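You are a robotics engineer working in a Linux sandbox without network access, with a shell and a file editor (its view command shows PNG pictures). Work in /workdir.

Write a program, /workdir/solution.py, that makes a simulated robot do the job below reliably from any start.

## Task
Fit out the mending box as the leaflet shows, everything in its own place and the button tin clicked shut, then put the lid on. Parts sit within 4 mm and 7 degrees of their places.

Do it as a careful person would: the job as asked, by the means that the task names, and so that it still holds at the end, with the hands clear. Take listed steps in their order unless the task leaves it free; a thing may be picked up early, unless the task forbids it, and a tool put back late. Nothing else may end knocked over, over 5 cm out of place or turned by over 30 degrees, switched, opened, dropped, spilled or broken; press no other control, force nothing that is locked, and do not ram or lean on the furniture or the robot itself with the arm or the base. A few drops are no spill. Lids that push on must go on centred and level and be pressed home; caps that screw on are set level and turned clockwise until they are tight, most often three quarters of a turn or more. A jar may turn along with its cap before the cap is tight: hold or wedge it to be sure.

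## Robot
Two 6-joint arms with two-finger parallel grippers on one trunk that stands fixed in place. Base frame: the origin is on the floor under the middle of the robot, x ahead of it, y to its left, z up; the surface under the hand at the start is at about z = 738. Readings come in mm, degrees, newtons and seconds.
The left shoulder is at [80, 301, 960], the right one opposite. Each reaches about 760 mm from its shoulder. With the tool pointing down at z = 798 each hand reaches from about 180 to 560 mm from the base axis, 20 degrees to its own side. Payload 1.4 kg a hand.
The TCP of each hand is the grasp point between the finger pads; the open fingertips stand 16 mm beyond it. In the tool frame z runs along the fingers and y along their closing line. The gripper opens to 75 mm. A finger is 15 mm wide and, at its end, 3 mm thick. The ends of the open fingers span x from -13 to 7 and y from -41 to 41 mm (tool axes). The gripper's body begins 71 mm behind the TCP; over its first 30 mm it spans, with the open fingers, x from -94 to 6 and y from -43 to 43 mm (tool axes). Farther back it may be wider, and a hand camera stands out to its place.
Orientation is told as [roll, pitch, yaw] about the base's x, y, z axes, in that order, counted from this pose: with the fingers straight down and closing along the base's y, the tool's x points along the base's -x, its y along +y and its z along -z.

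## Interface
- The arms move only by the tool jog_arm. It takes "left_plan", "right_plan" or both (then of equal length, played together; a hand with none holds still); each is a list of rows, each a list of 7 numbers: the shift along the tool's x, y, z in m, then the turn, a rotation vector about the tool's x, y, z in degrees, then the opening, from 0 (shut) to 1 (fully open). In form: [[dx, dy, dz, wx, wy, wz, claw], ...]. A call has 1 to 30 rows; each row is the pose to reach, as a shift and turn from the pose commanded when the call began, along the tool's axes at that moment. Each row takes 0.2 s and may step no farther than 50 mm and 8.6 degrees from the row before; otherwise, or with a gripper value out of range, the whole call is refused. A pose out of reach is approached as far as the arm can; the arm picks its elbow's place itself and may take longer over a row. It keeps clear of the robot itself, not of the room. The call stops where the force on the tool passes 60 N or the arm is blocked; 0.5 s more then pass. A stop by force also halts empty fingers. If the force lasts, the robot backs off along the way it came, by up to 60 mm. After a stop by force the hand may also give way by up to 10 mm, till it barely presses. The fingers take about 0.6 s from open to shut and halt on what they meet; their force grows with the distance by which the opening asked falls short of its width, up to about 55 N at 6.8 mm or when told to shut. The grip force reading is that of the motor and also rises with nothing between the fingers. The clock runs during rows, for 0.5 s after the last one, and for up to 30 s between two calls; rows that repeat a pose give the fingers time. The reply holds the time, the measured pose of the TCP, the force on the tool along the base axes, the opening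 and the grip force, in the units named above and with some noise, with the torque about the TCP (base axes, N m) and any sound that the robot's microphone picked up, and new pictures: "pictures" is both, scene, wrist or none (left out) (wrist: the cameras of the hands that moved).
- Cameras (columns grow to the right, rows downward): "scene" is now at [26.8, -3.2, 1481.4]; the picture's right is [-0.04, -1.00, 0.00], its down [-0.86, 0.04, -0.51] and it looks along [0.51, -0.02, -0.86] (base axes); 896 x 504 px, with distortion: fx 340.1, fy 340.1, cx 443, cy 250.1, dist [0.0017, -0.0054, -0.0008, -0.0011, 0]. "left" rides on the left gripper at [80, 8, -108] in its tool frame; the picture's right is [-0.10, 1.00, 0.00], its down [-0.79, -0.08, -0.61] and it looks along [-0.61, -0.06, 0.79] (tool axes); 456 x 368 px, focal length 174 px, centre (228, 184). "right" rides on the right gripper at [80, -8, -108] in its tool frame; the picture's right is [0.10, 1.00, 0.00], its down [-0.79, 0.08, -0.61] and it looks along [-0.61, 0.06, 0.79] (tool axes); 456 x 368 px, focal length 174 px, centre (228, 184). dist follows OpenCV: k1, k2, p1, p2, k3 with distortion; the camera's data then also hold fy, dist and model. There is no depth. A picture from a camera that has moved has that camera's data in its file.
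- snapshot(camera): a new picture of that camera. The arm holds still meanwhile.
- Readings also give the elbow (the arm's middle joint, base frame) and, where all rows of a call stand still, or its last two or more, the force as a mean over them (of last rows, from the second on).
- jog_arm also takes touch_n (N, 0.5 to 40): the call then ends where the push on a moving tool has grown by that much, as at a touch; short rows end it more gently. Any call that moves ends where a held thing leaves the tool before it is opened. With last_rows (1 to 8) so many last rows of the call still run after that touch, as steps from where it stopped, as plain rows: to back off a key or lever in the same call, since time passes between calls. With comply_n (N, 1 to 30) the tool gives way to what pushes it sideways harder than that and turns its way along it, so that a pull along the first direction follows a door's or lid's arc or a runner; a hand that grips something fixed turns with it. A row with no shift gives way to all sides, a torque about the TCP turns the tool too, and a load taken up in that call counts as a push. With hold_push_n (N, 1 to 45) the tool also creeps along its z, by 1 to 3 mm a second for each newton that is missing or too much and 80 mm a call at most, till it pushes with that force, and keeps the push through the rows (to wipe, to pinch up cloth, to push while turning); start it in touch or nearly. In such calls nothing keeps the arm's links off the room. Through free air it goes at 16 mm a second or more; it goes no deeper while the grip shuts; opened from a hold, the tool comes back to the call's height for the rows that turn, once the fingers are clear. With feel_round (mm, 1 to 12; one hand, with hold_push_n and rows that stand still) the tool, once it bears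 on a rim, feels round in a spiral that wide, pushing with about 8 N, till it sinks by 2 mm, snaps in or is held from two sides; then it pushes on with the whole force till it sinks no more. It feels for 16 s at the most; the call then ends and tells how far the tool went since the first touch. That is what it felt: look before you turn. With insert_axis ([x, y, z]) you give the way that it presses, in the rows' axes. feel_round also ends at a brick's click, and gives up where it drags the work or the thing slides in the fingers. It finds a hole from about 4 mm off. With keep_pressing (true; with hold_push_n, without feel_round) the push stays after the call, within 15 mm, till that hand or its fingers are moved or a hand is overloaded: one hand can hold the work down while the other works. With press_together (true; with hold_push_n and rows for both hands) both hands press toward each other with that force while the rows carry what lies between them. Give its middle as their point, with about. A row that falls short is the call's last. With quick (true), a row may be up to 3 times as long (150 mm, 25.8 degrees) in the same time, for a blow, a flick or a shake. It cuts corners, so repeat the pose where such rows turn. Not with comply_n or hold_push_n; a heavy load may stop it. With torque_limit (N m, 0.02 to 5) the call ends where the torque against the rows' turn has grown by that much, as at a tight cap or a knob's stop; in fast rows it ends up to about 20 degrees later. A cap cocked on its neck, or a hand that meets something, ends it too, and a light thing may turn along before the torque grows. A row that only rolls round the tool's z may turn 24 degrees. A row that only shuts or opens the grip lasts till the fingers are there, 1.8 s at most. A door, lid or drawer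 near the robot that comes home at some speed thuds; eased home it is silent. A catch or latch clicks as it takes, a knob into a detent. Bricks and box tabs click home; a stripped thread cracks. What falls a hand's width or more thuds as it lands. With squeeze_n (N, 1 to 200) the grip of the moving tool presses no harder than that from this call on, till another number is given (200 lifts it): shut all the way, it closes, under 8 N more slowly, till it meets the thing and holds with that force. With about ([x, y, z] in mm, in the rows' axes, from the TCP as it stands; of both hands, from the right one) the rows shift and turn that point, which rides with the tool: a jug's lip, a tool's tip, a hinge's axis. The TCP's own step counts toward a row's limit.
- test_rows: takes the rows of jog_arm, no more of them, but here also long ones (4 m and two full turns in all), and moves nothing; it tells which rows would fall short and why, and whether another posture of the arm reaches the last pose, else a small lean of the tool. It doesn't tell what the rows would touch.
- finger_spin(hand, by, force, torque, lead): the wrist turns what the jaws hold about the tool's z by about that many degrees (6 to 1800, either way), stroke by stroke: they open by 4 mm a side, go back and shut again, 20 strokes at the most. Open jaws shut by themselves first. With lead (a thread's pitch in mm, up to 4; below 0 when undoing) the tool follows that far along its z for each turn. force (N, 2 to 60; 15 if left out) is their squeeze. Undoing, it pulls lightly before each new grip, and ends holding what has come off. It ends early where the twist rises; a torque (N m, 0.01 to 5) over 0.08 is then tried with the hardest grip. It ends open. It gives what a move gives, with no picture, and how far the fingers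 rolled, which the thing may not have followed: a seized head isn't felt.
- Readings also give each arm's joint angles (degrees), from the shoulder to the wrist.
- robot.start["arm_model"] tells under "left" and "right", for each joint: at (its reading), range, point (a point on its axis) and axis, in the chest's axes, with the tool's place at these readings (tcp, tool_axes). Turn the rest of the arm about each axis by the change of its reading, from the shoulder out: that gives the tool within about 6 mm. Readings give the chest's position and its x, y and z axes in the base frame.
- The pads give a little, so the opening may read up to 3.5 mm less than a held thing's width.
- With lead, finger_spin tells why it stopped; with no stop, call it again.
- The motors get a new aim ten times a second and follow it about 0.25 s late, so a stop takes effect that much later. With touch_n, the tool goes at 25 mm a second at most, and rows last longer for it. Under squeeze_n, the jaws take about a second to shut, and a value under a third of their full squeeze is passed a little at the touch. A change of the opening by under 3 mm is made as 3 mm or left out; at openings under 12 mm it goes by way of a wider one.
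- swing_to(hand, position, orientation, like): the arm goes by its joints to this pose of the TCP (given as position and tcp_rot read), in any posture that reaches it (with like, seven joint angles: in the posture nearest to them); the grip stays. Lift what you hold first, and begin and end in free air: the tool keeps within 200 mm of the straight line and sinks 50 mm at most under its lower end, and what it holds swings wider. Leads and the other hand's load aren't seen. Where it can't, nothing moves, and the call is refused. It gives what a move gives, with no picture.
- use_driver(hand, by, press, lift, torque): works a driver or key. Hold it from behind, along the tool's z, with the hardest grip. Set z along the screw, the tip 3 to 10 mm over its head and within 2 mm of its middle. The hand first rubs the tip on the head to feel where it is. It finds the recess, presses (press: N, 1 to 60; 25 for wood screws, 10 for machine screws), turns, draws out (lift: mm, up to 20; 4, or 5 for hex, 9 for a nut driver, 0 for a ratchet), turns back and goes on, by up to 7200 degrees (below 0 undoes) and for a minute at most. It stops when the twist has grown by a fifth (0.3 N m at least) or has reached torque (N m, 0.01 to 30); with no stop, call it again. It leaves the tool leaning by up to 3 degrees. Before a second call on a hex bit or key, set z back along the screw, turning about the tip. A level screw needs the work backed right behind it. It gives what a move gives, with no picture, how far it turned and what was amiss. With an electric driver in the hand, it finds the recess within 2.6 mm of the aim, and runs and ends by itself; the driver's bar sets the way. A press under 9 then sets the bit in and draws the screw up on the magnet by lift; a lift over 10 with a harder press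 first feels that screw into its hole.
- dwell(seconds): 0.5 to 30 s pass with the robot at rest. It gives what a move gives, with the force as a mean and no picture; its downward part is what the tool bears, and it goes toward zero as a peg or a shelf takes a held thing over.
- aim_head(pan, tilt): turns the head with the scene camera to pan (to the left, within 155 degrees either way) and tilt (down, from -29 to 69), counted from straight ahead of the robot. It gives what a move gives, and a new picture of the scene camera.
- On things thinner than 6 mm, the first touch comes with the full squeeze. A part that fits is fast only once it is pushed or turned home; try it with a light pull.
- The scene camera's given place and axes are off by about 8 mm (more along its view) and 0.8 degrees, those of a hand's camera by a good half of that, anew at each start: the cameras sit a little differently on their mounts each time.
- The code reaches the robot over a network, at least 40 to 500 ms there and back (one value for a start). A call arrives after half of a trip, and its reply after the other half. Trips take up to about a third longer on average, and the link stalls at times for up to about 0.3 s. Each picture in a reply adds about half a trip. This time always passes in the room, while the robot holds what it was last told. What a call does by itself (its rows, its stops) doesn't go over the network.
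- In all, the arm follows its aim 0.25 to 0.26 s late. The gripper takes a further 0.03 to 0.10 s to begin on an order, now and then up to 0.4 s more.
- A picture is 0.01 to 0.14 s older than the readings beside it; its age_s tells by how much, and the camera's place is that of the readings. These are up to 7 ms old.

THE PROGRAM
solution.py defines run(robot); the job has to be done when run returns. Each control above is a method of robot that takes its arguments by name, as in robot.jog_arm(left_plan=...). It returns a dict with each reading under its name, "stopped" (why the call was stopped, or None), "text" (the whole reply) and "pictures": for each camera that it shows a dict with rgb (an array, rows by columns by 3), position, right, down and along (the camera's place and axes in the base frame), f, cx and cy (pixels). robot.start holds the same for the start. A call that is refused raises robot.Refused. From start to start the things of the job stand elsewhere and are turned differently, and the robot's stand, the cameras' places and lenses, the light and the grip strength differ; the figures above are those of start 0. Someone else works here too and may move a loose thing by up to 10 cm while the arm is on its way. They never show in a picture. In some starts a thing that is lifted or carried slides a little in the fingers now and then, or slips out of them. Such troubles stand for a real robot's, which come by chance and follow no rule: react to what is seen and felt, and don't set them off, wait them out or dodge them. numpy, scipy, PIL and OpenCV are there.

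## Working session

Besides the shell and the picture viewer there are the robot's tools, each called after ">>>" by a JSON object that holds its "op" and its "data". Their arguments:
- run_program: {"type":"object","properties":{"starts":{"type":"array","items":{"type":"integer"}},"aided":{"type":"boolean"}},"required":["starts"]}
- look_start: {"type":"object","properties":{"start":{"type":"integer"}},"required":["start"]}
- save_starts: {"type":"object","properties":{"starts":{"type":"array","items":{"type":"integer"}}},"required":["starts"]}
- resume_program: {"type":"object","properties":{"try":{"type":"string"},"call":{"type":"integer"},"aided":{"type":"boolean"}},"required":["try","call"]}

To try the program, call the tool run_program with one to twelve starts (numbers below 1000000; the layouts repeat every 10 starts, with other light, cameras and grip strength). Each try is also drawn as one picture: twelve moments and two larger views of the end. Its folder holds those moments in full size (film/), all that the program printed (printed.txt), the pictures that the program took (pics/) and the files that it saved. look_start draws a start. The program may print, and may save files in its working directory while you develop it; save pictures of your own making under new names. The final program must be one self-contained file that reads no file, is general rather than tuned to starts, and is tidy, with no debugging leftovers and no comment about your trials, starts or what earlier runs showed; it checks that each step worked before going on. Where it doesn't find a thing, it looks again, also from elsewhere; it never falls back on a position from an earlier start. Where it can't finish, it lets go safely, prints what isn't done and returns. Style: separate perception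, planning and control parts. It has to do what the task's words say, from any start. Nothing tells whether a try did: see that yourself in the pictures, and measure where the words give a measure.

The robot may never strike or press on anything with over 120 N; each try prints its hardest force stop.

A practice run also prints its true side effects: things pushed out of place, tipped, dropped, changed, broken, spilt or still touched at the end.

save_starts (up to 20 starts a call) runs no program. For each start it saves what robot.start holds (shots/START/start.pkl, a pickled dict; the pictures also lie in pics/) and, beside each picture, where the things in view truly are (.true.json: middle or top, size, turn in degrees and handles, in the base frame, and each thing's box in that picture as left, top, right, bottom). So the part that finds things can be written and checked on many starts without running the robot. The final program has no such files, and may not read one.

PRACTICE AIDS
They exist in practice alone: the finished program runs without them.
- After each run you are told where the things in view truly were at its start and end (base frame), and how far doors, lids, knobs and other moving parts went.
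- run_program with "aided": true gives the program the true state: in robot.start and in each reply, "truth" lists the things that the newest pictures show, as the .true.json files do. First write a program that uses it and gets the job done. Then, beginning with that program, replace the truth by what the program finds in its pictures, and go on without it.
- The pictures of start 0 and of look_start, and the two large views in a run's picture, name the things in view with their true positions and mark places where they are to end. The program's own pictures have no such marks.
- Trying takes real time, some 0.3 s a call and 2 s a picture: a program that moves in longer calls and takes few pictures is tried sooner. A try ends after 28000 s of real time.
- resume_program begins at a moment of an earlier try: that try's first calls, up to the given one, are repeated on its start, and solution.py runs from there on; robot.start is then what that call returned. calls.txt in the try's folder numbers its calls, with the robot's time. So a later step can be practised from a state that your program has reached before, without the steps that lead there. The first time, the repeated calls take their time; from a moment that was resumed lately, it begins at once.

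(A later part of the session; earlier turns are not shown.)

```bash
cd /workdir && sed -n 330,600p src/e_world.py
```

```text
    def shifted(self, part, view, far):
        """The part where one view shows it, whose camera may stand so far off from where it is thought to be."""
        T, ray = self.slid(part, part.T, view, disc(far) @ view.T[:3, :3].T), unit(part.centre - view.eye)
        return best_supported(self.fitted(part, moved(T, ray * share * far), [view], SHIFTED) for share in (-0.6, -0.3, 0, 0.3, 0.6))

    def displaced(self, part, view):
        """The best match near a part's pose in one view.

        Its edges alone, or a match on the same line of sight, are enough to confirm a part that was known to be there.
        """
        near = self.rated(self.shifted(part, view, 10), [view])
        near.certainty = max(near.certainty, min(0.9 * part.certainty, near.agreement - 0.45, 0.75 * SURE))
        far = self.spotted(part, [view], round_about([part.centre], part.reach + 20))
        if far and length(np.cross(far.centre - near.centre, unit(near.centre - view.eye))) < 7 and part.reach < TINY:
            near.certainty = max(near.certainty, far.certainty)
        return far if far and far.certainty > near.certainty else near

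    def steady(self, part, views):
        """Learns how far a stretched arm stands off its reading, from where its view, the last, shows a far part at rest."""
        view = views[-1]
        if far_out(part) and self.calibration.stretch(view.camera) > 0.2 and not view.registered:
            body = self.shifted(part, view, 28)
            if body.agreement > 0.55:
                self.calibration.hand_is_off(view.camera, (part.centre - body.centre) * (1 if len(views) > 1 else UP))
                self.place_camera(view)
        return views

    def review(self, part, views):
        """Fits a loose part anew to the views that show it, and forgets its place if it is not there."""
        shares = [self.in_view(part, view) for view in views]
        views = [view for view, share in zip(views, shares) if share > 0.3]
        if part.parked or not views:
            return part.parked
        body = self.refined(part, part.T, views)
        if body.certainty < (SURE if body.agreement < 0.65 else DOUBTFUL):
            body = best([body, self.spotted(part, views, round_about([part.centre], part.reach + 20))])
        if body.agreement < 0.6 and len(views) > 1:
            ray = unit(views[-1].eye - body.centre)
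            body = best([body] + [self.refined(part, moved(body.T, ray * nearer), views) for nearer in (9, 18, 30)])
        if body.certainty < 0.8 * min(part.certainty, SURE):
            alone = self.displaced(part, views[-1])
            body = alone if alone.certainty > 1.5 * body.certainty else body
        if part.turns == ROUND and not part.reversible and self.rested(part, body.T @ part.flip, views[-1])[1] < ASKEW:
            body = best([body, self.refined(part, body.T @ part.flip, views)])
        if body.certainty > DOUBTFUL:
            self.accept(part, body)
        elif max(shares) > 0.6:
            part.forget()
        return body.certainty > DOUBTFUL

    def scrutinise(self, part, views):
        """Looks for a tiny part in each view, as one alone may mislead, and takes the pose that fits them all best."""
        area = round_about([part.centre], 50)
        body = best([self.refined(part, part.T, views)] + [self.spotted(part, views[k:] + views[:k], area) for k in range(len(views))])
        place = (*body.centre[:2], self.ground(body.centre, part))
        body = best([body] + [self.rated(rival, views) for rival in self.any_way_up(part, place, 7, views)])
        if body.certainty > DOUBTFUL:
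            self.accept(part, body)
        else:
            part.forget()

    def review_tray(self, views):
        """Fits the notions tray to close views, which place its pegs and stands better than the head's."""
        for tray in self.trays[:1]:
            body = self.fitted(tray, tray.T, views, (2.5, 2.5, 0.2, 0.03, 0.03, 0.8))
            tray.T = pose((*body.T[:2, 3], self.table), UP * heading(body.T[:3, 0])) if body.agreement > 0.5 else tray.T

    def search_for(self, parts, views, area=True):
        """Looks for parts in the last view. The strongest match counts first; those that it bears on are then looked for again."""
        def match(part):
            free = grown(self.top, 12 if part.reach < LONG else -20) & ~grown(footprints(self.furniture), 8) & (REACHES.min(0) < 780)
            body = self.spotted(part, views, area & free & ~round_about(part.examined, 22))
            if body and all(length(body.centre - place) > 12 for place in part.examined) and body.certainty > max(part.certainty, DOUBTFUL):
                matches[part] = body

        matches, eye = {}, views[-1].eye
        for part in parts:
            match(part)
        while matches:
            part = max(matches, key=lambda found: claim(matches[found]))
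            before = self.known()
            self.accept(part, matches.pop(part))
            crossed = [found for found, body in matches.items()
                       if length(np.cross(body.centre - eye, unit(part.centre - eye))) < 0.8 * (body.reach + part.reach)]
            for again in crossed + [ousted for ousted in before if ousted.T is None and ousted not in crossed]:
                matches.pop(again, None)
                match(again)

    def notch_side(self, part, views):
        """Above zero if a divider's notch shows where its pose has it, below zero if it shows at the other end."""
        evidence = 0.0
        for view in views:
            face = 2.1 * np.sign(part.inward(view.eye)[1])
            spots = np.array([[[(end * part.notch + x, face, z) for x in np.arange(-8, 8.1)] for z in np.arange(13, 20.1)]
                              for end in (1, -1)])
            points = part.outward(spots.reshape(-1, 3))
            rows = view.sees(points, self.fixed() + self.known(part) + view.hands, 1).reshape(spots.shape[:3]).all((0, 2))
            if rows.sum() > 2:
                strips = np.log(view.sample(view.project(points)[None]).reshape(spots.shape)[:, rows] + 20)
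                profile = np.median(strips - strips[:, :, [0, 1, -2, -1]].mean(2, keepdims=True), 1)
                evidence -= np.diff(np.linalg.norm(profile, axis=-1)[:, 4:-4].max(1))[0]
        return evidence

    def in_hand(self, part, tool, views):
        """The held part fitted to the views, or None if they do not show it between the fingers.

        The smaller the part, the more plainly they have to show it before it counts as having slipped.
        """
        def better(body, starts, spreads, doubt=0.03):
            rival = max((self.fitted(part, T, views, spreads, tool[:3, :3]) for T in starts), key=lambda b: b.agreement)
            return rival if rival.agreement > max(body.agreement, 0.33) + doubt + 3.6 / part.reach else body

        ray = unit(part.centre - views[-1].eye)
        body = self.fitted(part, part.T, views, HELD, tool[:3, :3])
        body = better(body, [moved(part.T, ray * far) for far in (-4, 4)], HELD)
        body = better(body, [body.T], SLIPPED)
        if part.swivels:
            pinch, level = carry(body.T, part.pinches[0][0]), body.T[:3, :3].T
            starts = [moved(body.T, turn=turn, about=pinch) for turn in np.vstack([0 * UP, 9 * ring(6), 20 * ring(10)]) @ level]
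            body = best_supported(self.fitted(part, T, views, SWIVELLED, tool[:3, :3]) for T in starts)
        if body.agreement < 0.6:
            slips = [moved(part.T, turn=tool[:3, 1] * angle, about=carry(tool, (0, 0, 8))) for angle in
                     np.array([-1, -0.6, -0.35, -0.15, 0.15, 0.35, 0.6, 1]) * min(2400 / part.reach, 70)]
            slips += [moved(part.T, way * far) for way in (-UP, tool[:3, 0], -tool[:3, 0]) for far in (6, 13)]
            body = better(body, slips, SLIPPED, 0.08)
        return body if body.agreement > 0.35 else None

    def seen_through(self, body, views):
        """The share of the edges that a body in the box would hide and that the views show all the same."""
        shown, scenery = [np.zeros(6)], self.fixed() + self.known(body)
        behind = [self.box] + [part for part in self.neighbours(body) if length(part.centre - body.centre) < body.reach]
        for view, thing in itertools.product(views, behind):
            outline = Outline(view, thing, scenery + view.hands)
            if len(outline):
                outline.match(2)
                sides = view.rays(np.vstack([outline.pixels + 1.5 * side * outline.normals for side in (-1, 1)]))
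                points = thing.outward(outline.points)
                covered = (trace([body], view.eye, sides)[0].reshape(2, -1) < np.linalg.norm(points - view.eye, axis=1)).all(0)
                shown.append(outline.confirmed()[covered])
        return np.concatenate(shown).mean()

    def check_seat(self, part, views):
        """Notes and returns whether the views show the part in its place."""
        seat = self.seat(part)
        home, astray = self.fitted(part, seat, views, SEATED), self.fitted(part, part.T, views, LOOSE)
        body = astray if astray.agreement > home.agreement + 0.12 else home
        shown = body.agreement > max(self.seen_through(body, views) + 0.15, 0.25)
        part.T, part.seated = body.T if shown else part.T, shown and self.at_seat(body)
        return part.seated

    # ---- the table as a whole

    def mapped(self, views, feature, height=0):
        """The cells of the table's map in which any of the views shows a feature."""
        spotters = [self.spotter(view, self.box) for view in views]
        return np.any([spotter.mapped(getattr(spotter, feature), self.table + height) for spotter in spotters], 0)

    def bare_cells(self, views, radius):
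        """The cells in which the bare table shows, in patches of at least some radius."""
        return grown(grown(self.mapped(views, "bare"), -radius), radius)

    def find_top(self, views):
        """Maps the table's top from views of the head's camera."""
        bare, taken = self.bare_cells(views, 9), footprints(self.large())
        values = np.select([taken, bare, self.mapped(views, "vivid"), self.mapped(views, "clear")], [2, 1, 0.1, -0.25], -0.01)
        self.top = best_rectangle(values, self.box.centre)
        for view in views:
            view.spotter = None

    def find_large(self, thing, views):
        return best(self.spotted(thing, [view], grown(self.top, -60)) for view in views)

    def find_box(self, views):
        box = self.find_large(self.box, views)
        if box is None:
            return False
        self.calibration.box_may_have_moved(30)
        self.move_box(raised(box.T, self.table - box.T[2, 3]))
        return sum(self.register(view, 2, np.inf) for view in views) > 0

    def find_box_again(self, views):
        """Looks whether the box has been moved farther than the hands' cameras can follow."""
        self.calibration.box_may_have_moved(3)
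        if not any([self.register(view, 1, least=0.5) for view in views]):
            box = self.find_large(self.box, views)
            if box and box.agreement > 0.35:
                self.calibration.box_may_have_moved(10)
                T = max((box.T, box.T @ spin(180)), key=lambda T: T[:3, 0] @ self.box.T[:3, 0])
                self.move_box(raised(T, self.table - T[2, 3]))
                for view in views:
                    self.register(view, 2)

    def survey(self, views):
        """Once the box is found, finds the other large things in views of the head's camera."""
        self.steps = leaflet_steps(self.box.scale)
        self.parts, self.trays, self.furniture = sum(self.steps, []), [], []
        lid = self.find_large(self.parts[-1], [self.place_camera(view) for view in views])
        if lid:
            self.parts[-1].T, self.parts[-1].certainty = lid.T, DOUBTFUL
        self.find_notions_tray(views)
        self.find_top(views)
        self.find_plain_tray(views)
        self.find_furniture(views)

    def find_notions_tray(self, views):
        tray = Thing("notions tray", notions_tray_solids(), self.box.scale)
        tray.grain = 8.0
        tray = self.find_large(tray, views)
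        if tray is None:
            return
        self.trays = [tray]
        fittings, = self.fittings()
        tray.T = max((tray.T, tray.T @ spin(180)), key=lambda T: self.fitted(fittings, T, views, resting(fittings)).agreement)
        tray.T = self.fitted(tray, tray.T, views, resting(tray)).T

    def find_plain_tray(self, views):
        """The other tray is known by having the colour of the first, which shows in patches between the things on it."""
        free = grown(self.top, -10) & ~grown(footprints(self.trays + [self.box]), 15)
        alike = grown(self.mapped(views, "like_tray", TRAY_FLOOR) & free, -5)
        laden = grown(free & ~self.bare_cells(views, 9), -9)
        for cells in pieces(alike, grown(alike, 45) | grown(alike, 100) & laden)[:1]:
            middle, size, angle = cv2.minAreaRect(np.float32(cells[:, :2]))
            if min(size) > 150:
                self.trays.append(Body("tray", tray_solids(np.add(size, 10) / 2), pose((*middle, self.table), UP * angle)))

    def find_furniture(self, views):
        """What is large and not yet known is the leaflet or the basket, whichever fits better, or else some other heap."""
        hidden = covered(views[0].on_level(views[0].project(body.outward(body.corners)), self.table) for body in self.large())
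        unknown = grown(self.top & self.mapped(views, "clear") & ~self.bare_cells(views, 13) & ~grown(hidden, 6), -20)
        cores = grown(unknown, -30)
        for cells in pieces(cores, grown(cores, 30)):
            area = grown(grown(covered([cells]), 45) & unknown, 20)
            guesses = [self.leaflet_behind(MAP[area]), *self.baskets_behind(MAP[area])]
            found = best(self.sized(guess, views[::step]) for guess in guesses for step in (1, -1))
            self.furniture.append(found or Body("heap", heap_solids(corners_of(MAP[area])), pose(UP * self.table)))

    def leaflet_behind(self, cells):
        """A leaflet that would hide these cells: it stands on their longest side that faces the robot."""
        corners = corners_of(cells)
        inward = np.cross(UP, np.roll(corners, -1, 0) - corners)
        T = spin(heading(inward[inward[:, 0].argmax()]))
        xs, ys, _ = (cells @ T[:3, :3]).T
        foot = ys[xs < xs.min() + 25]
        return Body("leaflet", leaflet_solids(), T @ pose((xs.min(), (foot.min() + foot.max()) / 2, self.table)))

    def baskets_behind(self, cells):
        """Baskets that would hide these cells: they stand, one way or the other, in their nearest corner."""
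        basket, corners = Body("basket", basket_solids()), cv2.boxPoints(cv2.minAreaRect(np.float32(cells[:, :2])))
        corners = np.c_[np.roll(corners, -np.linalg.norm(corners, axis=1).argmin(), 0), np.full(4, self.table)]
        sides = unit(corners[1::2] - corners[0])
        return [basket.at(pose(corners[0] + basket.corners.max(0)[:2] @ axes, UP * heading(axes[0]))) for axes in (sides, sides[::-1])]

    def sized(self, guess, views):
        """A large body fitted in place and size from a rough guess, or None if the views do not bear it out."""
        body = guess.at(guess.T)

        def arrange(x):
            body.T, body.scale = T @ pose((8 * x[0], 8 * x[1], 0), (0, lean * x[2], 2 * x[3])), scale + 0.03 * x[4]

        sights, lean = [(view, body, self.fixed() + view.hands) for view in views], 2 * (body.paint == "paper")
        for reach in (8, 5):
            T, scale = body.T, body.scale
            search(arrange, grid((0.6 * reach, 0.75), (reach, 0.75), (0, 1), (reach, 1), (reach / 2, 0.66)), sights[0])
        T, scale = body.T, body.scale
        body.merit = agreement(fit(arrange, 5, lambda: sights, (6, 4, 2))[2], 4)
        return body if abs(body.scale - 1) < 0.25 and body.merit > 0.45 else None
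```

```bash
cd /workdir && cat src/f_planning.py
```

```text
# ======================================================================================
# Planning
# ======================================================================================

CEILING = 88.0
APART = 42.0
REGRIP = 5.0
PLAY = 11.0

# How far beyond the TCP a pinch may lie, and what counts against that.
DEPTHS = ((3, 0.0), (8, 0.2), (12, 1.2), (18, 5.0))
FAR_DEPTHS = ((8, 0.2), (12, 1.2), (15, 2.5), (18, 5.0), (20, 8.0), (22, 14.0), (25, 25.0))


def other(side):
    return SIDES[side == "left"]


def arm_bodies(side, tool):
    return [hand_body(FULL_OPENING).at(tool)] + limb_bodies(side, tool)


def drawn_in(side, azimuth, roll=0.0):
    """The pose of a hand that is held high and near its shoulder."""
    return joint_frames(side, (azimuth, 3, 102, 68, 0, roll))[-1]


def off_platform(tool, points):
    """The tool's pose, shifted ahead as far as keeps some points of it off the edge of the robot's own platform."""
    (_, _, low), (front, side, high) = PLATFORM.bounds[0]
    xs, ys, zs = carry(tool, points).T
    nearness = np.minimum(np.interp(zs, (low - 30, low - 10, high + 15, high + 45), (0, 1, 1, 0)), (side + 45 - np.abs(ys)).clip(0) / 30)
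    return moved(tool, (((front + 20 - xs).clip(0) * nearness).max(), 0, 0))


class Grips:
    """Ways to hold a part: poses of the tool in the part's frame, with the width held and what counts against each."""

    def __init__(self, grips):
        self.grips = list(grips)
        self.poses, self.widths, self.flaws = map(np.array, zip(*self.grips))

    @classmethod
    def of(cls, part, pinches, step=7.5, depths=DEPTHS):
        grips, body = [], part.at(np.eye(4))
        for rank, (point, closing, width) in enumerate(pinches):
            endwise, slantwise = part.turns == ROUND and closing[2] == 1, closing.max() < 1
            for y in (closing, -closing)[:1 + (closing[2] > 0 or part.turns != ROUND)]:
                pinch, x = pose(point), unit(np.cross(y, np.roll(y, 1)))
                pinch[:3, :3] = np.c_[x, y, np.cross(x, y)]
                for angle, (depth, flaw) in itertools.product([0] if endwise else np.arange(0, 360, step), depths):
                    grip = pinch @ pose(turn=(0, angle, 0)) @ pose(-UP * depth)
                    pads = carry(grip, [(front, width / 2 - 1.5, np.clip(12, depth - 6, depth)) for front in (0, 4.5)])
                    if body.distance(pads, 5).min() < 0.7 and body.distance(carry(grip, hand_points(round(width) + 8)), 5).min() > 2:
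                        hidden = max(52 - angle_between(carry(grip, CAMERA.middle) - point, UP), 0) * part.swivels
                        grips.append((grip, width, flaw + 0.5 * rank ** 2 + 10 * slantwise + hidden / 10))
        return cls(grips)


class Station:
    """A pose in which a part is taken up or put down.

    onward is the cost of getting it from there to its seat, and misgrips are poses in which the tool has failed there.
    """

    def __init__(self, T, mouth=0.0, onward=np.inf, misgrips=()):
        self.T, self.mouth, self.onward, self.misgrips, self.costs = T, mouth, onward, misgrips, None


class Planner:
    """Chooses grips, places, viewpoints and paths. Its costs are about 1 for each slight risk."""

    def __init__(self, world):
        self.world, self.grips, self.random = world, {}, np.random.default_rng(0)

    # ---- grips

    def grips_for(self, part):
        if part.name not in self.grips:
            self.grips[part.name] = Grips.of(part, part.pinches)
        return self.grips[part.name]

    def stretch_for(self, part):
        """Adds the best of a much finer choice of grips, if an arm barely reaches the part."""
        if not far_out(part):
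            return
        point, closing, width = part.pinches[0]
        fine = Grips.of(part, [(point + rise * UP, closing, width) for rise in (0, 6, 10)], 1.0, FAR_DEPTHS)
        costs = self.rate(part, Station(part.T), nearer_side(part), fine)[0] + fine.flaws
        self.grips[part.name] = Grips(self.grips_for(part).grips + [fine.grips[k] for k in np.argsort(costs)[:12]])

    def rate(self, part, station, side, grips, without=None):
        """For each grip, the cost and the pose of the best way to have the hand at a station."""
        tools = (station.T @ part.symmetries)[None] @ grips.poses[:, None]
        tilt, slant = np.degrees(np.arccos(-tools[..., 2, 2].clip(-1, 1))), np.degrees(np.abs(tools[..., 2, 1]))
        some = np.nonzero((tilt < 80) & (slant < np.minimum(slant.min(1, keepdims=True) + 4, 35)))
        costs = np.full(tilt.shape, np.inf)
        above = tools[some] + np.outer([0, 0, station.mouth + 15, 0], [0, 0, 0, 1])
        room = np.minimum(*(self.world.calibration.room(side, poses) for poses in (tools[some], above)))
        cramp = 5 / (room.clip(0) + 1) + (12 - room).clip(0) * station.mouth / 100
        costs[some] = np.where(room > 0.3, cramp + (tilt[some] / 45) ** 2 + (slant[some] / 15) ** 2, np.inf)
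        for misgrip in station.misgrips:
            costs += REGRIP * (np.abs((tools - misgrip)[..., :3, :] / (0.4, 0.4, 0.4, 25)).max((-2, -1)) < 1)
        for width in np.unique(grips.widths):
            possible = np.argwhere(np.isfinite(costs) & (grips.widths == width)[:, None])
            for some in (tuple(possible[first:first + 400].T) for first in range(0, len(possible), 400)):
                costs[some] += self.tightness(tools[some], round(width + PLAY / 2), (part, without))
        return costs.min(1), tools[np.arange(len(tools)), costs.argmin(1)]

    def tightness(self, tools, opening, ignored):
        """The cost of how near a hand in each of some poses, and on its way down there, comes to things."""
        world, hand = self.world, hand_points(opening)
        leeway = 1 + np.linalg.norm(hand - (0, 0, 10), axis=1) / 45
        points = carry_all(tools, hand)
        floor = np.minimum(clearance(points, world.trays, 15), points[..., 2] - world.table)
        bodies = [body for body in world.fixed() + world.fittings() + world.known() if body not in world.trays and body not in ignored]
        beside = clearance(points, bodies, 25)
        beside[:, ::3] = np.minimum(beside[:, ::3], clearance(points[:, ::3] + UP * 25, bodies, 25))
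        beside = np.minimum(beside, clearance(points + UP * 65, [PLATFORM] + world.furniture, 25))
        floor, beside = (np.where(gaps < limit, gaps / leeway, 15).min(1) for gaps, limit in ((floor, 15), (beside, 25)))
        costs = 3 / (floor.clip(0) + 0.5) + 40 * (0.3 - floor).clip(0) + 18 / (beside.clip(-1) + 1.6) + 25 * (-1 - beside).clip(0) - 1.2
        return np.where((floor > -0.7) & (beside > -2), costs, np.inf)

    def risk(self, part, tool, width):
        return self.tightness(tool[None], round(width + PLAY / 2), (part,))[0]

    def opening_for(self, part, tool, width):
        """The opening that leaves the fingers the most room between a part and its neighbours."""
        plays = np.array([1.8, 1.4, 1, 0.75, 0.5, 0.35]) * PLAY
        openings = np.minimum(width + plays, FULL_OPENING).round()
        return openings[np.argmin([self.tightness(tool[None], opening, (part,))[0] + 30 / play for opening, play in zip(openings, plays)])]

    def costs_at(self, part, station, without=None):
        """The cost of each grip at a station, for each hand."""
        if station.costs is None:
            station.costs, station.tools = map(np.array, zip(*(
                self.rate(part, station, side, self.grips_for(part), without) for side in SIDES)))
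        return station.costs

    # ---- routes of parts

    def free_spots(self, part):
        """Places on the table and its trays that have the most room round them."""
        world = self.world
        things = [Body("", [solid], tray.T, tray.scale) for tray in world.trays for solid in tray.solids[1:]]
        room = room_within(grown(world.top, -25) & ~footprints([world.box, PLATFORM] + things + world.furniture + world.known(part)))
        merit = np.where((room > part.reach + 5) & (REACHES.min(0) < 600) & (REACHES.min(0) > 200),
                         np.minimum(room, 70) - 0.2 * REACHES.max(0).clip(520, 750), -np.inf)
        spots = []
        while len(spots) < 7 and np.isfinite(merit.max()):
            spot = MAP[np.unravel_index(merit.argmax(), merit.shape)]
            merit[np.linalg.norm(MAP - spot, axis=-1) < 110] = -np.inf
            spots.append(spot + UP * world.ground(spot, part))
        return spots

    def resting_places(self, part):
        """Poses in which a part can be put down; a long one also has room where it came from."""
        places = [T for T in part.origins if part.reach > LONG and not self.world.over_box(part.at(T))]
        return places + [part.standing(way, spot) for spot in self.free_spots(part) for way in part.ways_to_rest(45)]

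    def stopovers(self, part, seat):
        """Stations at which a part can be put down and taken anew on the way to its seat."""
        world, flaws = self.world, self.grips_for(part).flaws
        stations = [Station(world.seat(twin), twin.mouth) for twin in world.parts if twins(part, twin) and not twin.seated]
        if part.paint != "ply":
            stations = [Station(T) for T in self.resting_places(part)]
        for _ in range(3):
            onward = np.min([self.costs_at(part, station) + station.onward for station in stations + [seat]], 0)
            for station in stations:
                station.onward = (station.costs + flaws + onward).min() + REGRIP
        return stations

    def dumps(self, part):
        """Stations at which to be rid of a held part: at rest if that can be, or else as it is held."""
        anyhow = [part.standing(spin(turn) @ part.T, spot + 10 * UP) for spot in self.free_spots(part) for turn in range(0, 360, 45)]
        return [Station(T, 0.0, 0.0) for T in self.resting_places(part)] + [Station(T, 0.0, 50.0) for T in anyhow]

    def seat_station(self, part):
        return Station(self.world.seat(part), part.mouth, 0.0)

    def pick(self, part, aside=False):
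        """How to take a part up to get it to its seat, or else aside: the cost, hand, tool pose, width and stations ahead."""
        start, seat, grips = Station(part.T, misgrips=part.misgrips), self.seat_station(part), self.grips_for(part)
        taking, stations = self.costs_at(part, start) + grips.flaws, [] if aside else [seat]
        if not np.isfinite(taking).any():
            return np.inf, None, None, None, []
        totals = taking + self.costs_at(part, seat)
        if aside or totals.min() > taking.min() + (seat.costs + grips.flaws).min() + REGRIP:
            stations += [station for station in self.stopovers(part, seat) if part.gap(station.T, part.T)[0] > 20 + 100 * aside]
            totals = taking + np.min([station.costs + station.onward for station in stations] + [taking + np.inf], 0)
        chance = self.random.random(totals.shape) * part.failures
        hand, grip = np.unravel_index((totals + chance).argmin(), totals.shape)
        return totals[hand, grip], SIDES[hand], start.tools[hand, grip], grips.widths[grip], stations

    def put(self, part, side, grip, width, stations):
        """Where to put a part as it is now held: the cost, the station and the tool's pose there."""
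        choice = np.inf, None, None
        for station in sorted(stations, key=lambda station: station.onward):
            if station.onward < choice[0]:
                (cost,), (tool,) = self.rate(part, station, side, Grips([(grip, width, 0)]))
                choice = min(choice, (cost + station.onward, station, tool), key=lambda option: option[0])
        return choice

    def difficulty(self, part, without=None):
        """The least cost of taking a part up at all."""
        return (self.costs_at(part, Station(part.T), without) + self.grips_for(part).flaws).min()

    def hindrance(self, part):
        """A loose part that had better be moved before this one is taken, if there is one."""
        cost, culprit = min(self.difficulty(part), 60), None
        for neighbour in self.world.neighbours(part) if cost > 3 * REGRIP else ():
            beside = neighbour.centre[2] > part.foot and length(neighbour.centre - part.centre) < part.reach + neighbour.reach + 110
            if beside and not neighbour.seated:
                detour = self.difficulty(part, neighbour) + 2 * REGRIP
                if detour < cost and detour + self.difficulty(neighbour) < cost:
                    cost, culprit = detour + self.difficulty(neighbour), neighbour
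        return culprit

    def press(self, part):
        """The hand, and its pose, to bear on the middle of a lid with shut fingers."""
        top = pose(UP * part.corners[:, 2].max() * part.scale)
        fingers = Grips((top @ spin(turn) @ pose(turn=(0, 180 + tilt, 0)) @ pose((-1, 0, -15)), 0, 0)
                        for tilt in range(-50, 51, 5) for turn in range(0, 360 // part.turns, 15))
        options = [(*self.rate(part, Station(self.world.seat(part)), side, fingers), side) for side in SIDES]
        costs, tools, side = min(options, key=lambda option: option[0].min())
        return side, tools[costs.argmin()] if np.isfinite(costs.min()) else None

    # ---- viewpoints

    def viewpoint(self, side, tools, body, eyes=(), margin=18.0, busy=()):
        """A pose from which a hand's camera sees a body well, and differently from some eyes, with its cost.

        tools are the present poses of both hands; if the other one cannot make way, busy are the poses that it will take.
        """
        world, mount, count = self.world, self.world.calibration.mounts[side], 900
        low, high = np.transpose([(-25, 25), (115, 190), (-40, 40), (-105, 105), (-0.4, 0.4), (-0.7, -0.2), (140, 260)])
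        draws = self.random.uniform(low, high, (count, 7))
        turns = Rotation.from_euler("ZYX", draws[:, :3] + (heading(body.centre - SHOULDERS[side]), 0, 0), degrees=True)
        distance = draws[:, 6] + margin + 90 * (np.arange(count) % 5 == 0)
        poses = np.tile(np.eye(4), (count, 1, 1))
        poses[:, :3, :3] = (turns * Rotation.from_euler("z", draws[:, 3:4], degrees=True)).as_matrix()
        aims = carry(mount, unit(np.c_[draws[:, 4:6], np.ones(count)]) * distance[:, None])
        poses[:, :3, 3] = body.centre - np.einsum("nij,nj->ni", poses[:, :3, :3], aims)
        points, lenses = carry_all(poses, hand_points(FULL_OPENING)), carry_all(poses, mount[None, :3, 3])[:, 0]
        arm = [limb for tool in busy for limb in arm_bodies(other(side), tool)]
        feasible = ((world.calibration.room(side, poses) > 4) & (points[..., 2].min(1) > world.table + CEILING + margin - 18)
                    & (clearance(points, world.fixed() + world.known(), margin).min(1) >= margin)
                    & (clearance(points, arm, APART + 25).min(1) >= APART + 25))
        rays = unit(lenses - body.centre)
        joints = joints_for(side, poses)
        costs = distance / 60 + np.abs(joints - joints_for(side, tools[side])).max(1) / 120 + (-OUTWARD[side] * joints[:, 0] / 45).clip(0) ** 3
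        costs += ((50 - joints[:, 2]) / 10).clip(0)
        costs += sum(2.5 * np.abs(rays @ unit(eye - body.centre)) ** 3 for eye in eyes) + 6 * np.maximum(0.6 - rays[:, 2], 0)
        hiding = [thing for thing in world.fixed() + world.known() if thing.name != body.name] + arm
        sizes = np.ptp(body.corners, axis=0)
        faces = np.abs(rays @ body.T[:3, :3]) @ (sizes.min() / sizes)
        marks = body.samples()
        if busy:
            marks = np.vstack([marks + 6 * unit(marks - body.centre), body.outward(np.vstack([8 * ring(9), 8 * ring(9) + 12 * UP]))])
        options = [(costs[k] - 1.5 * min(faces[k], 1) + 5 * (1 - unhidden(marks, lenses[k], hiding, 5).mean()), poses[k])
                   for k in np.argsort(np.where(feasible, costs - 1.5 * faces, np.inf))[:min(feasible.sum(), 45)]
                   if self.limb_room(side, poses[k], arm) > 20]
        options.sort(key=lambda option: option[0])
        return next((option for option in options[:8] if not busy or self.path(
            side, tools, option[1], hand_points(FULL_OPENING))[1] > 18), (np.inf, None))

    # ---- paths

    def limb_room(self, side, tool, arm):
        """How far the forearm and wrist stay from the other arm and the furniture."""
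        joints = np.array([frame[:3, 3] for frame in joint_frames(side, joints_for(side, tool))])
        points = np.vstack([np.linspace(joints[2], joints[3], 7), joints[4]])
        return min(clearance(points, arm, 150).min() - APART, clearance(points, self.world.furniture, 100).min()) - 42

    def path(self, side, tools, goal, points):
        """Poses that take a hand over the things to its goal, and the room that they leave.

        points lie on the hand and on what it holds, in the tool's frame.
        """
        world, arm = self.world, arm_bodies(other(side), tools[other(side)])
        ends = [joints_for(side, T) for T in (tools[side], goal)]
        near = [drawn_in(side, joints[0], joints[5]) for joints in ends]

        def aloft(T, ceiling):
            return off_platform(raised(T, max(world.table + ceiling - carry(T, points)[:, 2].min(), 0)), points)

        def room(poses):
            hand = carry_all(np.array(poses), points)
            beside = clearance(hand, world.furniture + [PLATFORM], 25).min(1)
            allowance = np.max([25 - beside[k] - 0.15 * np.abs(hand - hand[k]).max((1, 2)) for k in (0, -1)], 0)
            return min((beside + allowance.clip(0)).min(), clearance(hand, arm, APART + 25).min() - APART,
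                       *(self.limb_room(side, T, arm) for T in poses[::-2]))

        options = []
        for ceiling, detour in ((CEILING, []), (1.7 * CEILING, []), (CEILING, near[:1]), (CEILING, near[1:]), (CEILING, near)):
            stops = [joints_for(side, T) for T in (aloft(tools[side], ceiling), *detour, aloft(goal, ceiling))]
            poses = [tools[side], aloft(tools[side], ceiling)]
            for a, b in zip(stops, stops[1:]):
                poses += [aloft(joint_frames(side, q)[-1], ceiling) for q in np.linspace(a, b, 2 + int(np.abs(a - b).max() / 4))[1:-1]]
            poses += [aloft(goal, ceiling), goal]
            options.append((poses, room(poses)))
            if options[-1][1] > 18:
                break
        return max(options, key=lambda option: option[1])
```

```bash
cd /workdir && cat src/b_models.py && sed -n 373,382p src/g_control.py && cat /tmp/b2.py && cat dev/rp.py
```

```text
# ======================================================================================
# Models of the robot and of the things, the things at nominal size
# ======================================================================================

PAINT = {
    "table": (109, 124, 106), "tray": (70, 74, 78), "lining": (160, 146, 120), "walnut": (130, 84, 48),
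    "beech": (195, 155, 100), "ply": (215, 188, 138), "oak": (130, 94, 58), "hole": (34, 22, 12), "hand": (55, 54, 52),
    "white": (200, 195, 185), "yellow": (205, 165, 35), "red": (160, 38, 34), "green": (42, 106, 48), "blue": (44, 76, 155),
    "black": (38, 38, 36), "purple": (104, 58, 135), "cap": (240, 236, 224), "gold": (185, 145, 55), "silver": (210, 208, 205),
    "grey": (125, 123, 120), "crimson": (168, 50, 52), "orange": (222, 98, 44), "pink": (222, 132, 165), "tin": (50, 105, 145),
    "buttons": (135, 125, 100), "paper": (215, 210, 203), "basket": (150, 145, 130), "dull gold": (92, 52, 16),
    "dull silver": (90, 88, 86),
}
METALS, MOTLEY = ("gold", "silver"), ("buttons",)

# The six joints that move, each counted about its own axis.
SHOULDERS = {"left": np.array([60.0, 300.0, 960.0]), "right": np.array([60.0, -300.0, 960.0])}
OUTWARD = {"left": 1, "right": -1}
JOINT_OFFSETS = ((0, 0, 0), (20, 0, 0), (0, 0, 264), (-60, 0, 245), (0, 0, 73.9), (0, 0, 0))
JOINT_AXES = np.eye(3)[[2, 1, 1, 1, 0, 2]]
JOINT_LIMITS = np.array([[-120, -80, 19, -86, -84, -116], [120, 116, 168, 86, 84, 116]])
WRIST_TO_TCP = np.array([44.0, 0.0, 166.4])
FULL_OPENING = 75.0
CAMERA = block((75, 99), (-20, 20), (-130, -106), "hand")


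def joint_frames(side, joints):
    """The frame of each joint and, last, that of the tool."""
    frames = [pose(SHOULDERS[side])]
    for offset, axis, angle in zip(JOINT_OFFSETS, JOINT_AXES, joints):
        frames.append(frames[-1] @ pose(offset, axis * angle))
    return frames[1:] + [frames[-1] @ pose(WRIST_TO_TCP)]


def joints_for(side, tools):
    """Joint angles for a tool pose or an array of them; out of reach the elbow comes out straight."""
    x, z = tools[..., :3, 0], tools[..., :3, 2]
    wrist = tools[..., :3, 3] - tools[..., :3, :3] @ WRIST_TO_TCP - SHOULDERS[side]
    out = unit(wrist * [1, 1, 0])
    pitch = np.arctan2((z * out).sum(-1), z[..., 2]) % (2 * np.pi)
    far, high = (wrist * out).sum(-1) - 20 - 73.9 * np.sin(pitch), wrist[..., 2] - 73.9 * np.cos(pitch)
    upper, fore = 264.0, np.hypot(60, 245)
    bend = np.arccos(np.clip((far ** 2 + high ** 2 - upper ** 2 - fore ** 2) / (2 * upper * fore), -1, 1))
    shoulder = np.arctan2(far, high) - np.arctan2(fore * np.sin(bend), upper + fore * np.cos(bend))
    elbow = bend + np.arctan2(60, 245)
    level = out * np.cos(pitch)[..., None] - UP * np.sin(pitch)[..., None]
    return np.degrees(np.stack([np.arctan2(out[..., 1], out[..., 0]), shoulder, elbow, pitch - shoulder - elbow,
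                                np.arcsin(np.clip((z * np.cross(out, UP)).sum(-1), -1, 1)),
                                np.arctan2((np.cross(level, x) * z).sum(-1), (level * x).sum(-1))], -1))


def camera_room(side, tools):
    """How far a hand's camera stays clear of its own upper arm, for a tool pose or an array of them."""
    azimuth, lean = np.radians(np.moveaxis(joints_for(side, tools)[..., :2, None], -2, 0))
    out = np.cos(azimuth) * (1, 0, 0) + np.sin(azimuth) * (0, 1, 0)
    upper, way = out * np.sin(lean) + UP * np.cos(lean), tools[..., :3, :] @ [*CAMERA.middle, 1] - SHOULDERS[side] - 20 * out
    return np.linalg.norm(way - upper * (way * upper).sum(-1, keepdims=True).clip(0), axis=-1) - 73


def reachable(side, tool):
    """The tool pose itself, or else one that the arm allows: nearer or farther out, or turned a little about the TCP."""
    for _ in range(150):
        joints, out = joints_for(side, tool), unit((tool[:3, 3] - SHOULDERS[side]) * (1, 1, 0))
        allowed = np.clip(joints, *JOINT_LIMITS)
        if camera_room(side, tool) < 0:
            tool = moved(tool, out)
        elif np.abs(joints - allowed).max() < 0.2:
            return tool
        elif joints[2] != allowed[2]:
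            tool = moved(tool, out * np.sign(joints[2] - allowed[2]))
        else:
            tool = moved(tool, turn=0.25 * difference(joint_frames(side, allowed)[-1], tool)[3:])
    return joint_frames(side, allowed)[-1]


# Sections through a finger, from its tip: z, the x of its back and its thickness. Its front is straight.
FINGER = ((15, -4.3, 2.3), (3, -15.5, 4.1), (-14, -25.8, 7.5), (-42, -49.7, 19.4), (-54, -92, 24.3), (-65, -92, 25.2))
FINGER_FRONT = 6.5


def finger_solids(opening):
    return [Hull([(x, sign * (opening / 2 + y), z) for z, back, thick in pair for x in (back, FINGER_FRONT)
                  for y in (0, thick)], "hand") for sign in (-1, 1) for pair in zip(FINGER, FINGER[1:])]


def palm_solids(opening):
    half = max(opening / 2 + 26, 44)
    return [block((-94, 6), (-half, half), (-74, -62), "hand"), block((-94, 0), (-44, 44), (-100, -74), "hand"),
            Round((-170, -100), 30, "hand", at=(-44, 0))]


@functools.lru_cache(maxsize=None)
def hand_body(opening):
    return Body("hand", finger_solids(opening) + palm_solids(opening))


@functools.lru_cache(maxsize=None)
def hand_points(opening):
    """Points all over a hand and its camera, the closest together at the fingertips."""
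    heights, backs, thicknesses = np.transpose(FINGER[::-1])
    points = []
    for z in [*range(15, -42, -3), *range(-42, -55, -2)]:
        count = {15: 3, 9: 4, 3: 4, -6: 5, -15: 5, -24: 5, -33: 5, -42: 5, -54: 7}.get(z, 2)
        xs = np.linspace(np.interp(z, heights, backs), FINGER_FRONT, count)
        section = [(x, np.interp(z, heights, thicknesses)) for x in xs] + [(x, 0) for x in xs[[0, -1]] if count > 4]
        section += [(xs[0], share * section[0][1]) for share in (0.1, 0.55) if z < -25]
        points += [(x, sign * (opening / 2 + y), z) for x, y in section for sign in (-1, 1)]
    plate, palm, wrist = palm_solids(opening)
    points += itertools.product(np.linspace(-94, 6, 5), np.linspace(-1, 1, 5) * plate.corners[:, 1].max(), [-62])
    points += [(x, y, z) for x, z in ((30, -95), (55, -95), (77, -98), (96, -106), (96, -118), (96, -130), (75, -135)) for y in (-20, 0, 20)]
    return np.vstack([points, palm.corners, wrist.corners[::7]])


LIMBS = [Body("limb", [Round((-30, size + 30), radius, "hand")]) for size, radius in ((264, 45), (252, 42), (74, 38))]
LIMBS.append(Body("limb", [CAMERA, block((0, 75), (-15, 15), (-135, -95), "hand")]))


def limb_bodies(side, tool):
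    """The upper arm, forearm, wrist and camera for a pose of the tool."""
    frames = joint_frames(side, joints_for(side, tool))
    return [limb.at(T) for limb, T in zip(LIMBS, (frames[1], frames[2] @ pose(turn=(0, -13.8, 0)), frames[3], tool))]


# The box's frame: x to the right as the leaflet draws it, y to the back, z up from the table.
FLOOR, SHOULDER, LIP = 10.0, 45.7, 52.4
SPINDLES = dict(zip(("white", "yellow", "red", "green", "blue", "black"), ((x, 53) for x in (-111, -69, -21, 21, 69, 111))))
SOCKETS = {"green": (-20, -3), "purple": (20, -3)}
PEGS = {"gold": (-110, -3), "silver": (-70, -3)}
TIN_RING, CUSHION_RING, MUSHROOM_SOCKET, TAPE_FRAME = (0, -52), (-90, -52), (90, -11), (90, -58)
LONG_SLOT, SHORT_SLOTS = 20, (-45, 45)
TRAY_FLOOR, LEAFLET_WIDTH = 6.0, 430.0
ROUND = 48


def frame_solids(inner, outer, zs, paint, at=(0, 0)):
    """Four walls round a rectangle, given by its inner and outer half sizes."""
    x, y = at
    return [wall for s in (-1, 1) for wall in (
        block((x + s * inner[0], x + s * outer[0]), (y - outer[1], y + outer[1]), zs, paint),
        block((x - outer[0], x + outer[0]), (y + s * inner[1], y + s * outer[1]), zs, paint))]


def box_solids():
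    solids = [block((-135, 135), (-85, 85), (0, FLOOR), "lining")]
    solids += frame_solids((135, 85), (145, 95), (0, SHOULDER), "walnut")
    solids += frame_solids((135, 85), (137.8, 87.6), (SHOULDER, LIP), "walnut")
    solids += frame_solids((26.3, 10.6), (30.3, 14.6), (FLOOR, 21.5), "beech", TAPE_FRAME)
    for end, rib in itertools.product((-1, 1), (np.array([3.9, 6.2]), np.array([-3.9, -6.2]))):
        solids.append(block((end * 135, end * 129.3), LONG_SLOT + rib, (FLOOR, 51.6), "walnut"))
        solids += [block(x + rib, (end * 85, end * 79.3), (FLOOR, 51.6), "walnut") for x in SHORT_SLOTS]
    for colour, at in SPINDLES.items():
        solids += [Round((FLOOR, FLOOR + 0.3), 10.6, colour, at=at), Round((FLOOR, 42.8), 3, "beech", at=at)]
    for colour, at in zip(("gold", "grey"), PEGS.values()):
        solids += [Round((FLOOR, FLOOR + 0.3), 11.8, colour, at=at), Round((FLOOR, 56), 5.4, "beech", at=at)]
    solids += [Round((FLOOR, 27), 11.8, colour, 8.9, at) for colour, at in SOCKETS.items()]
    return solids + [Round((FLOOR, 29.5), 12.9, "beech", 10.7, MUSHROOM_SOCKET),
                     Round((FLOOR, 18), 26.9, "beech", 23.4, TIN_RING), Round((FLOOR, 18), 29.2, "beech", 25.8, CUSHION_RING)]


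def lid_solids():
    return (frame_solids((128.8, 78), (145, 95), (37, 40.2), "walnut") + frame_solids((140, 90), (145, 95), (0, 37), "walnut")
            + [block((-128.8, 128.8), (-10.4, 10.4), (37, 40.2), "walnut"), block((-35, 35), (-6.7, 6.7), (40.2, 64), "beech")])


def divider_solids(half, notches, notched, whole):
    """A divider that is notched between two heights and whole between two others."""
    ends = np.reshape([-half, *(x + side for x in notches for side in (-3, 3)), half], (-1, 2))
    return [block((-half, half), (-2.1, 2.1), whole, "ply")] + [block(xs, (-2.1, 2.1), notched, "ply") for xs in ends]


def tray_solids(half):
    inner = np.subtract(half, 3)
    return [block(*np.outer(inner, (-1, 1)), (0, TRAY_FLOOR), "tray")] + frame_solids(inner, half, (0, 12.5), "tray")


def notions_tray_solids():
    stands = [Round((TRAY_FLOOR, 17.4), radius, "oak", radius - 2.4, (-36.6, y)) for y, radius in ((97.5, 12.2), (30, 13.2), (-37.4, 12.2))]
    return tray_solids((159, 139)) + stands + [Round((TRAY_FLOOR, 34.5), 5.5, "beech", at=(-113, y)) for y in (30, -104.7)]


def basket_solids():
    corners = np.array([(x, y, 0) for x in (-1, 1) for y in (-1, 1)])
    tub = Hull(np.vstack([corners * (174, 114, 0), corners * (183, 123, 0) + UP * 85]), "basket")
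    return [tub] + frame_solids((177, 117), (185, 125), (84, 87), "cap")


def heap_solids(outline):
    out = unit(outline - outline.mean(0))
    return [Hull(np.vstack([outline - 20 * out, outline + UP * 110]), "basket")]


def leaflet_solids():
    tent = [(x, y, z) for x, z in ((0, 0), (0.365, 0.63), (0.3, 0)) for y in (-0.5, 0.5)]
    foot = np.multiply([(0.25, 0.48), (-0.5, 0.5), (0, 0.002)], LEAFLET_WIDTH)
    return [Hull(np.multiply(tent, LEAFLET_WIDTH), "paper"), block(*foot, "paper")]


def lathe(profile, paint):
    return [Round((low[0], high[0]), (low[1], high[1]), paint) for low, high in zip(profile, profile[1:])]


class Thing(Body):
    """A body that stands on the table.

    rests are the tilts about its x at which it stays put, the usual one first. It looks the same in
    so many turns about its z, and upside down if it is reversible.
    """

    def __init__(self, name, solids, scale=1.0, paint=None, rests=(0,), turns=1, reversible=False):
        super().__init__(name, solids, None, scale, paint)
        self.rests, self.turns, self.reversible = [pose(turn=(tilt, 0, 0)) for tilt in rests], turns, reversible
        self.flip = moved(np.eye(4), turn=(180, 0, 0), about=self.middle * scale)
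        self.symmetries = np.array([way @ spin(360 * k / turns) for way in (np.eye(4), self.flip)[:1 + reversible] for k in range(turns)])
        self.grain = float(np.clip(np.ptp(self.corners, axis=0).min() / 10, self.reach / 55, 10).clip(1.3))
        self.certainty = 0.0

    def standing(self, T, place):
        """The pose, turned like T, in which it stands on a place."""
        body = self.at(T)
        return moved(T, np.subtract(place, [*body.centre[:2], body.foot]))

    def likest(self, T, other):
        """Of the poses that look like T, the one turned most like another."""
        poses = T @ self.symmetries
        return poses[np.einsum("nij,ij->n", poses[:, :3, :3], other[:3, :3]).argmax()]

    def gap(self, T, other):
        """How far its middle is shifted, and how far it is turned, between two poses."""
        turn = difference(self.likest(T, other), other)[3:]
        turn = np.cross(turn, other[:3, 2]) if self.turns == ROUND else turn
        return length(self.at(T).centre - self.at(other).centre), length(turn)

    def ways_to_rest(self, step):
        """Its different resting orientations, at most so many degrees apart."""
        ways = []
        for rest, angle in itertools.product(self.rests, np.linspace(0, 360, 4 * int(np.ceil(90 / step)), endpoint=False)):
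            T = spin(angle) @ rest
            if not ways or np.einsum("nij,mij->nm", (T @ self.symmetries)[:, :3, :3], np.array(ways)[:, :3, :3]).max() < 1 + 2 * np.cos(np.radians(step / 2)):
                ways.append(T)
        return ways


class Part(Thing):
    """A thing that belongs in the box.

    seat is its pose in the box and mouth the height above that at which it enters its holder.
    Each pinch is a point to grip it at, the direction in which the fingers close and its width there.
    notch is the x of a notch that makes its ends differ. A lid is pushed on, and may have to click.
    What swivels can turn any way in the fingers. It is parked while it waits in the seat of its twin.
    patience is how many seconds may still be spent on freeing it.
    """

    def __init__(self, name, solids, scale, seat, mouth, pinches, squeeze=22, notch=None, lid=False, clicks=False, swivels=False, **looks):
        super().__init__(name, solids, scale, **looks)
        self.notch, self.lid, self.clicks, self.swivels = notch, lid, clicks, swivels
        self.last_seen, self.parked, self.origins, self.examined, self.letdowns, self.misgrips = None, False, [], [], [], []
        self.seat, self.mouth, self.squeeze = moved(seat, seat[:3, 3] * (scale - 1)), mouth * scale, squeeze
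        self.pinches = [(np.multiply(point, scale), np.array(closing, float), width * scale) for point, closing, width in pinches]
        self.seated, self.failures, self.patience, self.trouble = False, 0, 2700, "its turn did not come"

    def forget(self):
        self.last_seen = self.last_seen if self.T is None else self.centre
        self.T, self.certainty, self.seated, self.parked = None, 0.0, False, False


def round_part(name, solids, scale, place, mouth, heights, width, long=0, level=FLOOR, slantwise=(), **more):
    """A part that is pinched across at some heights, end to end if it is told how long it is, or slantwise as told."""
    pinches = [((0, 0, height), (0, 1, 0), width) for height in heights] + [((0, 0, long / 2), UP, long)] * (long > 0)
    return Part(name, solids, scale, pose((*place, level)), mouth, [*pinches, *slantwise], turns=ROUND, **more)


def divider(name, solids, scale, seat, offsets, **more):
    pinches = [((x, 0, 30), (0, 1, 0), 4) for x in offsets]
    return Part(name, solids, scale, seat, LIP - FLOOR, pinches, squeeze=55, **more)


def reel(colour, scale):
    solids = [Round((4.3, 47.7), 12.2, colour), Round((0, 4.3), 12.9, "beech", 4.4), Round((47.7, 52), 12.9, "beech", 4.4),
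              Round((0.3, 51.7), 4.4, "hole")]
    return round_part(colour + " reel", solids, scale, SPINDLES[colour], 35, (43, 34, 26), 26, 52, rests=(0, 90), reversible=True, squeeze=40)


def needle_case(colour, scale):
    solids = [Round((0, 45.6), 7.6, colour)] + lathe([(45.6, 8.2), (59.2, 8.2), (63, 6.3)], "cap")
    return round_part(colour + " needle case", solids, scale, SOCKETS[colour], 17, (50, 40, 30), 16, 63, rests=(0, 90))


def thimble(metal, scale):
    solids = [Round((0, 1.6), 9.8, metal, 7.45), Round((0.3, 1.6), 7.45, "dull " + metal)] + lathe([(1.6, 9.4), (20.1, 7.7), (22, 4.5)], metal)
    return round_part(metal + " thimble", solids, scale, PEGS[metal], 20, (10, 13), 18.5, 22, level=38.8,
                      slantwise=[((0, -1, 10), unit((0, 1, 1)), 26.6)], rests=(0, 94, 180), squeeze=16)


def tape_measure(scale):
    rim = carry(spin(7.5), ring(24))
    rim *= 25.5 / (np.abs(rim) ** 3.5).sum(1, keepdims=True) ** (1 / 3.5)
    solids = [Hull(np.vstack([rim - UP * 9.1, rim + UP * 9.1]), "pink"), Round((-9.3, 9.3), 11.1, "cap")]
    pinches = [((0, 11, 0), (0, 0, 1), 18), ((0, 4, 0), (1, 0, 0), 50), ((0, 0, 2), (1, 0, 0), 50)]
    return Part("tape measure", solids, scale, pose((*TAPE_FRAME, FLOOR + 25.2), (90, 0, 0)), 11.5, pinches,
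                rests=(90, 0), turns=4, reversible=True, squeeze=18)


def leaflet_steps(scale):
    """The parts, step by step as the leaflet has them put in."""
    tin = [Round((0, 43.8), 22.5, "tin", 19.4), Round((1, 45.5), 19.4, "buttons")]
    cushion = [Dome(17.3, 27.2, 26.25, 26.7, "crimson"), Round((0, 17.3), 25.2, "beech")]
    mushroom = [Dome(47.1, 47.1, 21.1, 16, "orange"), Round((42.6, 47.1), (20.6, 21.1), "orange"), Round((0, 42.6), 9.1, "beech")]
    return [
        [divider("long divider", divider_solids(134.3, SHORT_SLOTS, (21, 42), (0, 21)), scale,
                 pose((0, LONG_SLOT, FLOOR)), (0, 22, 70, 100), turns=2)],
        [divider(f"short divider {k + 1}", divider_solids(84.3, [LONG_SLOT], (0, 21), (21, 42)), scale,
                 pose((x, 0, FLOOR), (0, 0, 90)), (-8, -35, 46, -60, 62), notch=LONG_SLOT)
         for k, x in enumerate(SHORT_SLOTS)],
        [reel(colour, scale) for colour in SPINDLES],
        [needle_case(colour, scale) for colour in SOCKETS] + [thimble(metal, scale) for metal in PEGS],
        [round_part("button tin", tin, scale, TIN_RING, 8, (34, 38), 44.5, rests=(0, 90), squeeze=16),
         round_part("pin cushion", cushion, scale, CUSHION_RING, 8, (27, 30), 52, rests=(0, 90), squeeze=16)],
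        [round_part("tin lid", lathe([(0, 26.15), (11.2, 26), (12.6, 23)], "silver"), scale, TIN_RING, 11, (6, 8), 52,
                    level=FLOOR + 37, squeeze=16, lid=True, clicks=True)],
        [round_part("darning mushroom", mushroom, scale, MUSHROOM_SOCKET, 19.5, (47,), 42, rests=(0, 75), squeeze=40, swivels=True), tape_measure(scale)],
        [Part("box lid", lid_solids(), scale, pose((0, 0, SHOULDER)), LIP - SHOULDER,
              [((x, 0, 61), (0, 1, 0), 13.4) for x in (0, 12, 22)], squeeze=55, lid=True, turns=2)],
    ]


PLATFORM = Body("platform", [block((-300, 152), (-400, 400), (840, 894), "hand"), Round((894, 1250), 25, "hand")], np.eye(4))
            planned = arms.tool(side) @ between_fingers
            part.T, (shift, turn) = part.likest(part.T, planned), part.gap(part.T, planned)
            if short <= leeway and shift < 8 and turn < 20:
                return raised(part.T @ grip, (short + 1) * (short > 2))
            arms.slide(side, raised(arms.tool(side), height - short))
            tool = part.T @ grip
            if not 3 < shift < 30 or turn > 20 or self.planner.risk(part, tool, width) > 4 * REGRIP:
                break
        raise Mishap("the fingers did not get round it")

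exec(open('/workdir/dev/rp.py').read())
job=ckpt('047_start44',694);w,pl=job.world,job.planner
p=[q for q in w.parts if q.name=='gold thimble'][0];print(p.centre,p.T[:3,2],w.trays[0].inward(p.centre),w.trays[0].T[:3,:3])
G=Grips.of(p,p.pinches,2.5,DEPTHS)
tools=((p.T@p.symmetries)[None]@G.poses[:,None]);out=[]
for i,j in np.argwhere((tools[...,2,2]<-.17)&(np.abs(tools[...,2,1])<np.abs(tools[...,2,1]).min(1,keepdims=True)+.3)):
    T=tools[i,j];room=w.calibration.room('left',T[None])[0]
    if room<.3: continue
    P=carry(w.calibration.reading_for('left',T),hand_points(round(G.widths[i]+6)))
    d=min(PLATFORM.distance(P+UP*h,100).min() for h in range(0,100,10))
    if d<6: continue
    c=pl.tightness(T[None],round(G.widths[i]+5.5),(p,))[0]
    if np.isfinite(c): out.append((c+G.flaws[i],c,d,room,G.widths[i],angle_between(T[:3,2],-UP),np.degrees(T[2,1]),T[:3,3],joints_for('left',T)))
for lim in (6,10,14):
  print(lim,sum(o[2]>=lim for o in out))
  for o in sorted([o for o in out if o[2]>=lim],key=lambda o:o[0])[:6]: print(np.array(o[:7]),o[7],o[8])
print(w.calibration.reading_for('left',T)[:3,3]-T[:3,3])
"exec this: replay helpers.  job=replay('006_start5',ck=None,until=N)"
exec(open('/workdir/dev/dv.py').read())
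STOP_AT=RESUME=None;MAXBAD=99
exec(compile(open('/workdir/dev/wrap.py').read(),'/workdir/dev/wrap.py','exec'))
D.pics=False;D.log=sys.stdout
def rdir(run): return sorted(glob.glob(f'/workdir/runs/{run}*'),key=len)[0]
@functools.lru_cache(2)
def records(run):
    R={};f=open(rdir(run)+'/rec.pkl','rb')
    try:
        while True: r=pickle.load(f);R[r[0]]=r[1:]
    except Exception: return R
def reply(run,n): return _unpack(records(run)[n][2])
class End(BaseException): pass
class Replay:
    Refused=ValueError
    def __init__(s,run,until): s.run,s.until,s.start=run,until,reply(run,0)
    def __getattr__(s,name):
        def call(**kw):
            if D.n>=s.until or D.n+1 not in records(s.run): raise End
            n0,k0,o=records(s.run)[D.n+1]
            if n0!=name or set(k0)!=set(kw): LOG('DIVERGED',n0,list(k0),name,list(kw));raise End
            o=_unpack(o);_seen(name,kw,o);return o
        return call
def ckpt(run,n):
    c=max(k for k in (int(os.path.basename(f)[2:-4]) for f in glob.glob(rdir(run)+'/ck*.pkl')) if k<=n)
    job=_load(f'{rdir(run)}/ck{c}.pkl',Replay(run,n));refresh(job);return job
def replay(run,until,fresh=False):
    try:
        if fresh: D.n=0;job=Job(Replay(run,until));job.get_bearings()
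        else: job=ckpt(run,until-1)
        job.fit_out()
    except End: pass
    return job
def forward(job,run,upto):
    "advance the calibration through recorded calls without replaying decisions; returns {n:[views]}"
    V={};w=job.world
    for n in range(D.n+1,upto+1):
        o=reply(run,n);D.n=n;job.arms.reply=o
        for t in o.get('truth') or []: D.truth[t['name']]=[u for u in o['truth'] if u['name']==t['name']];D.fresh[t['name']]=n
        for c in SIDES: w.calibration.travelled(c,tool_read(o,c))
        for c in o['pictures']:
            v=w.view(o,c);V.setdefault(n,[]).append(v)
            if c!='scene' and w.overlooks_box(v): w.register(v)
    return V
```

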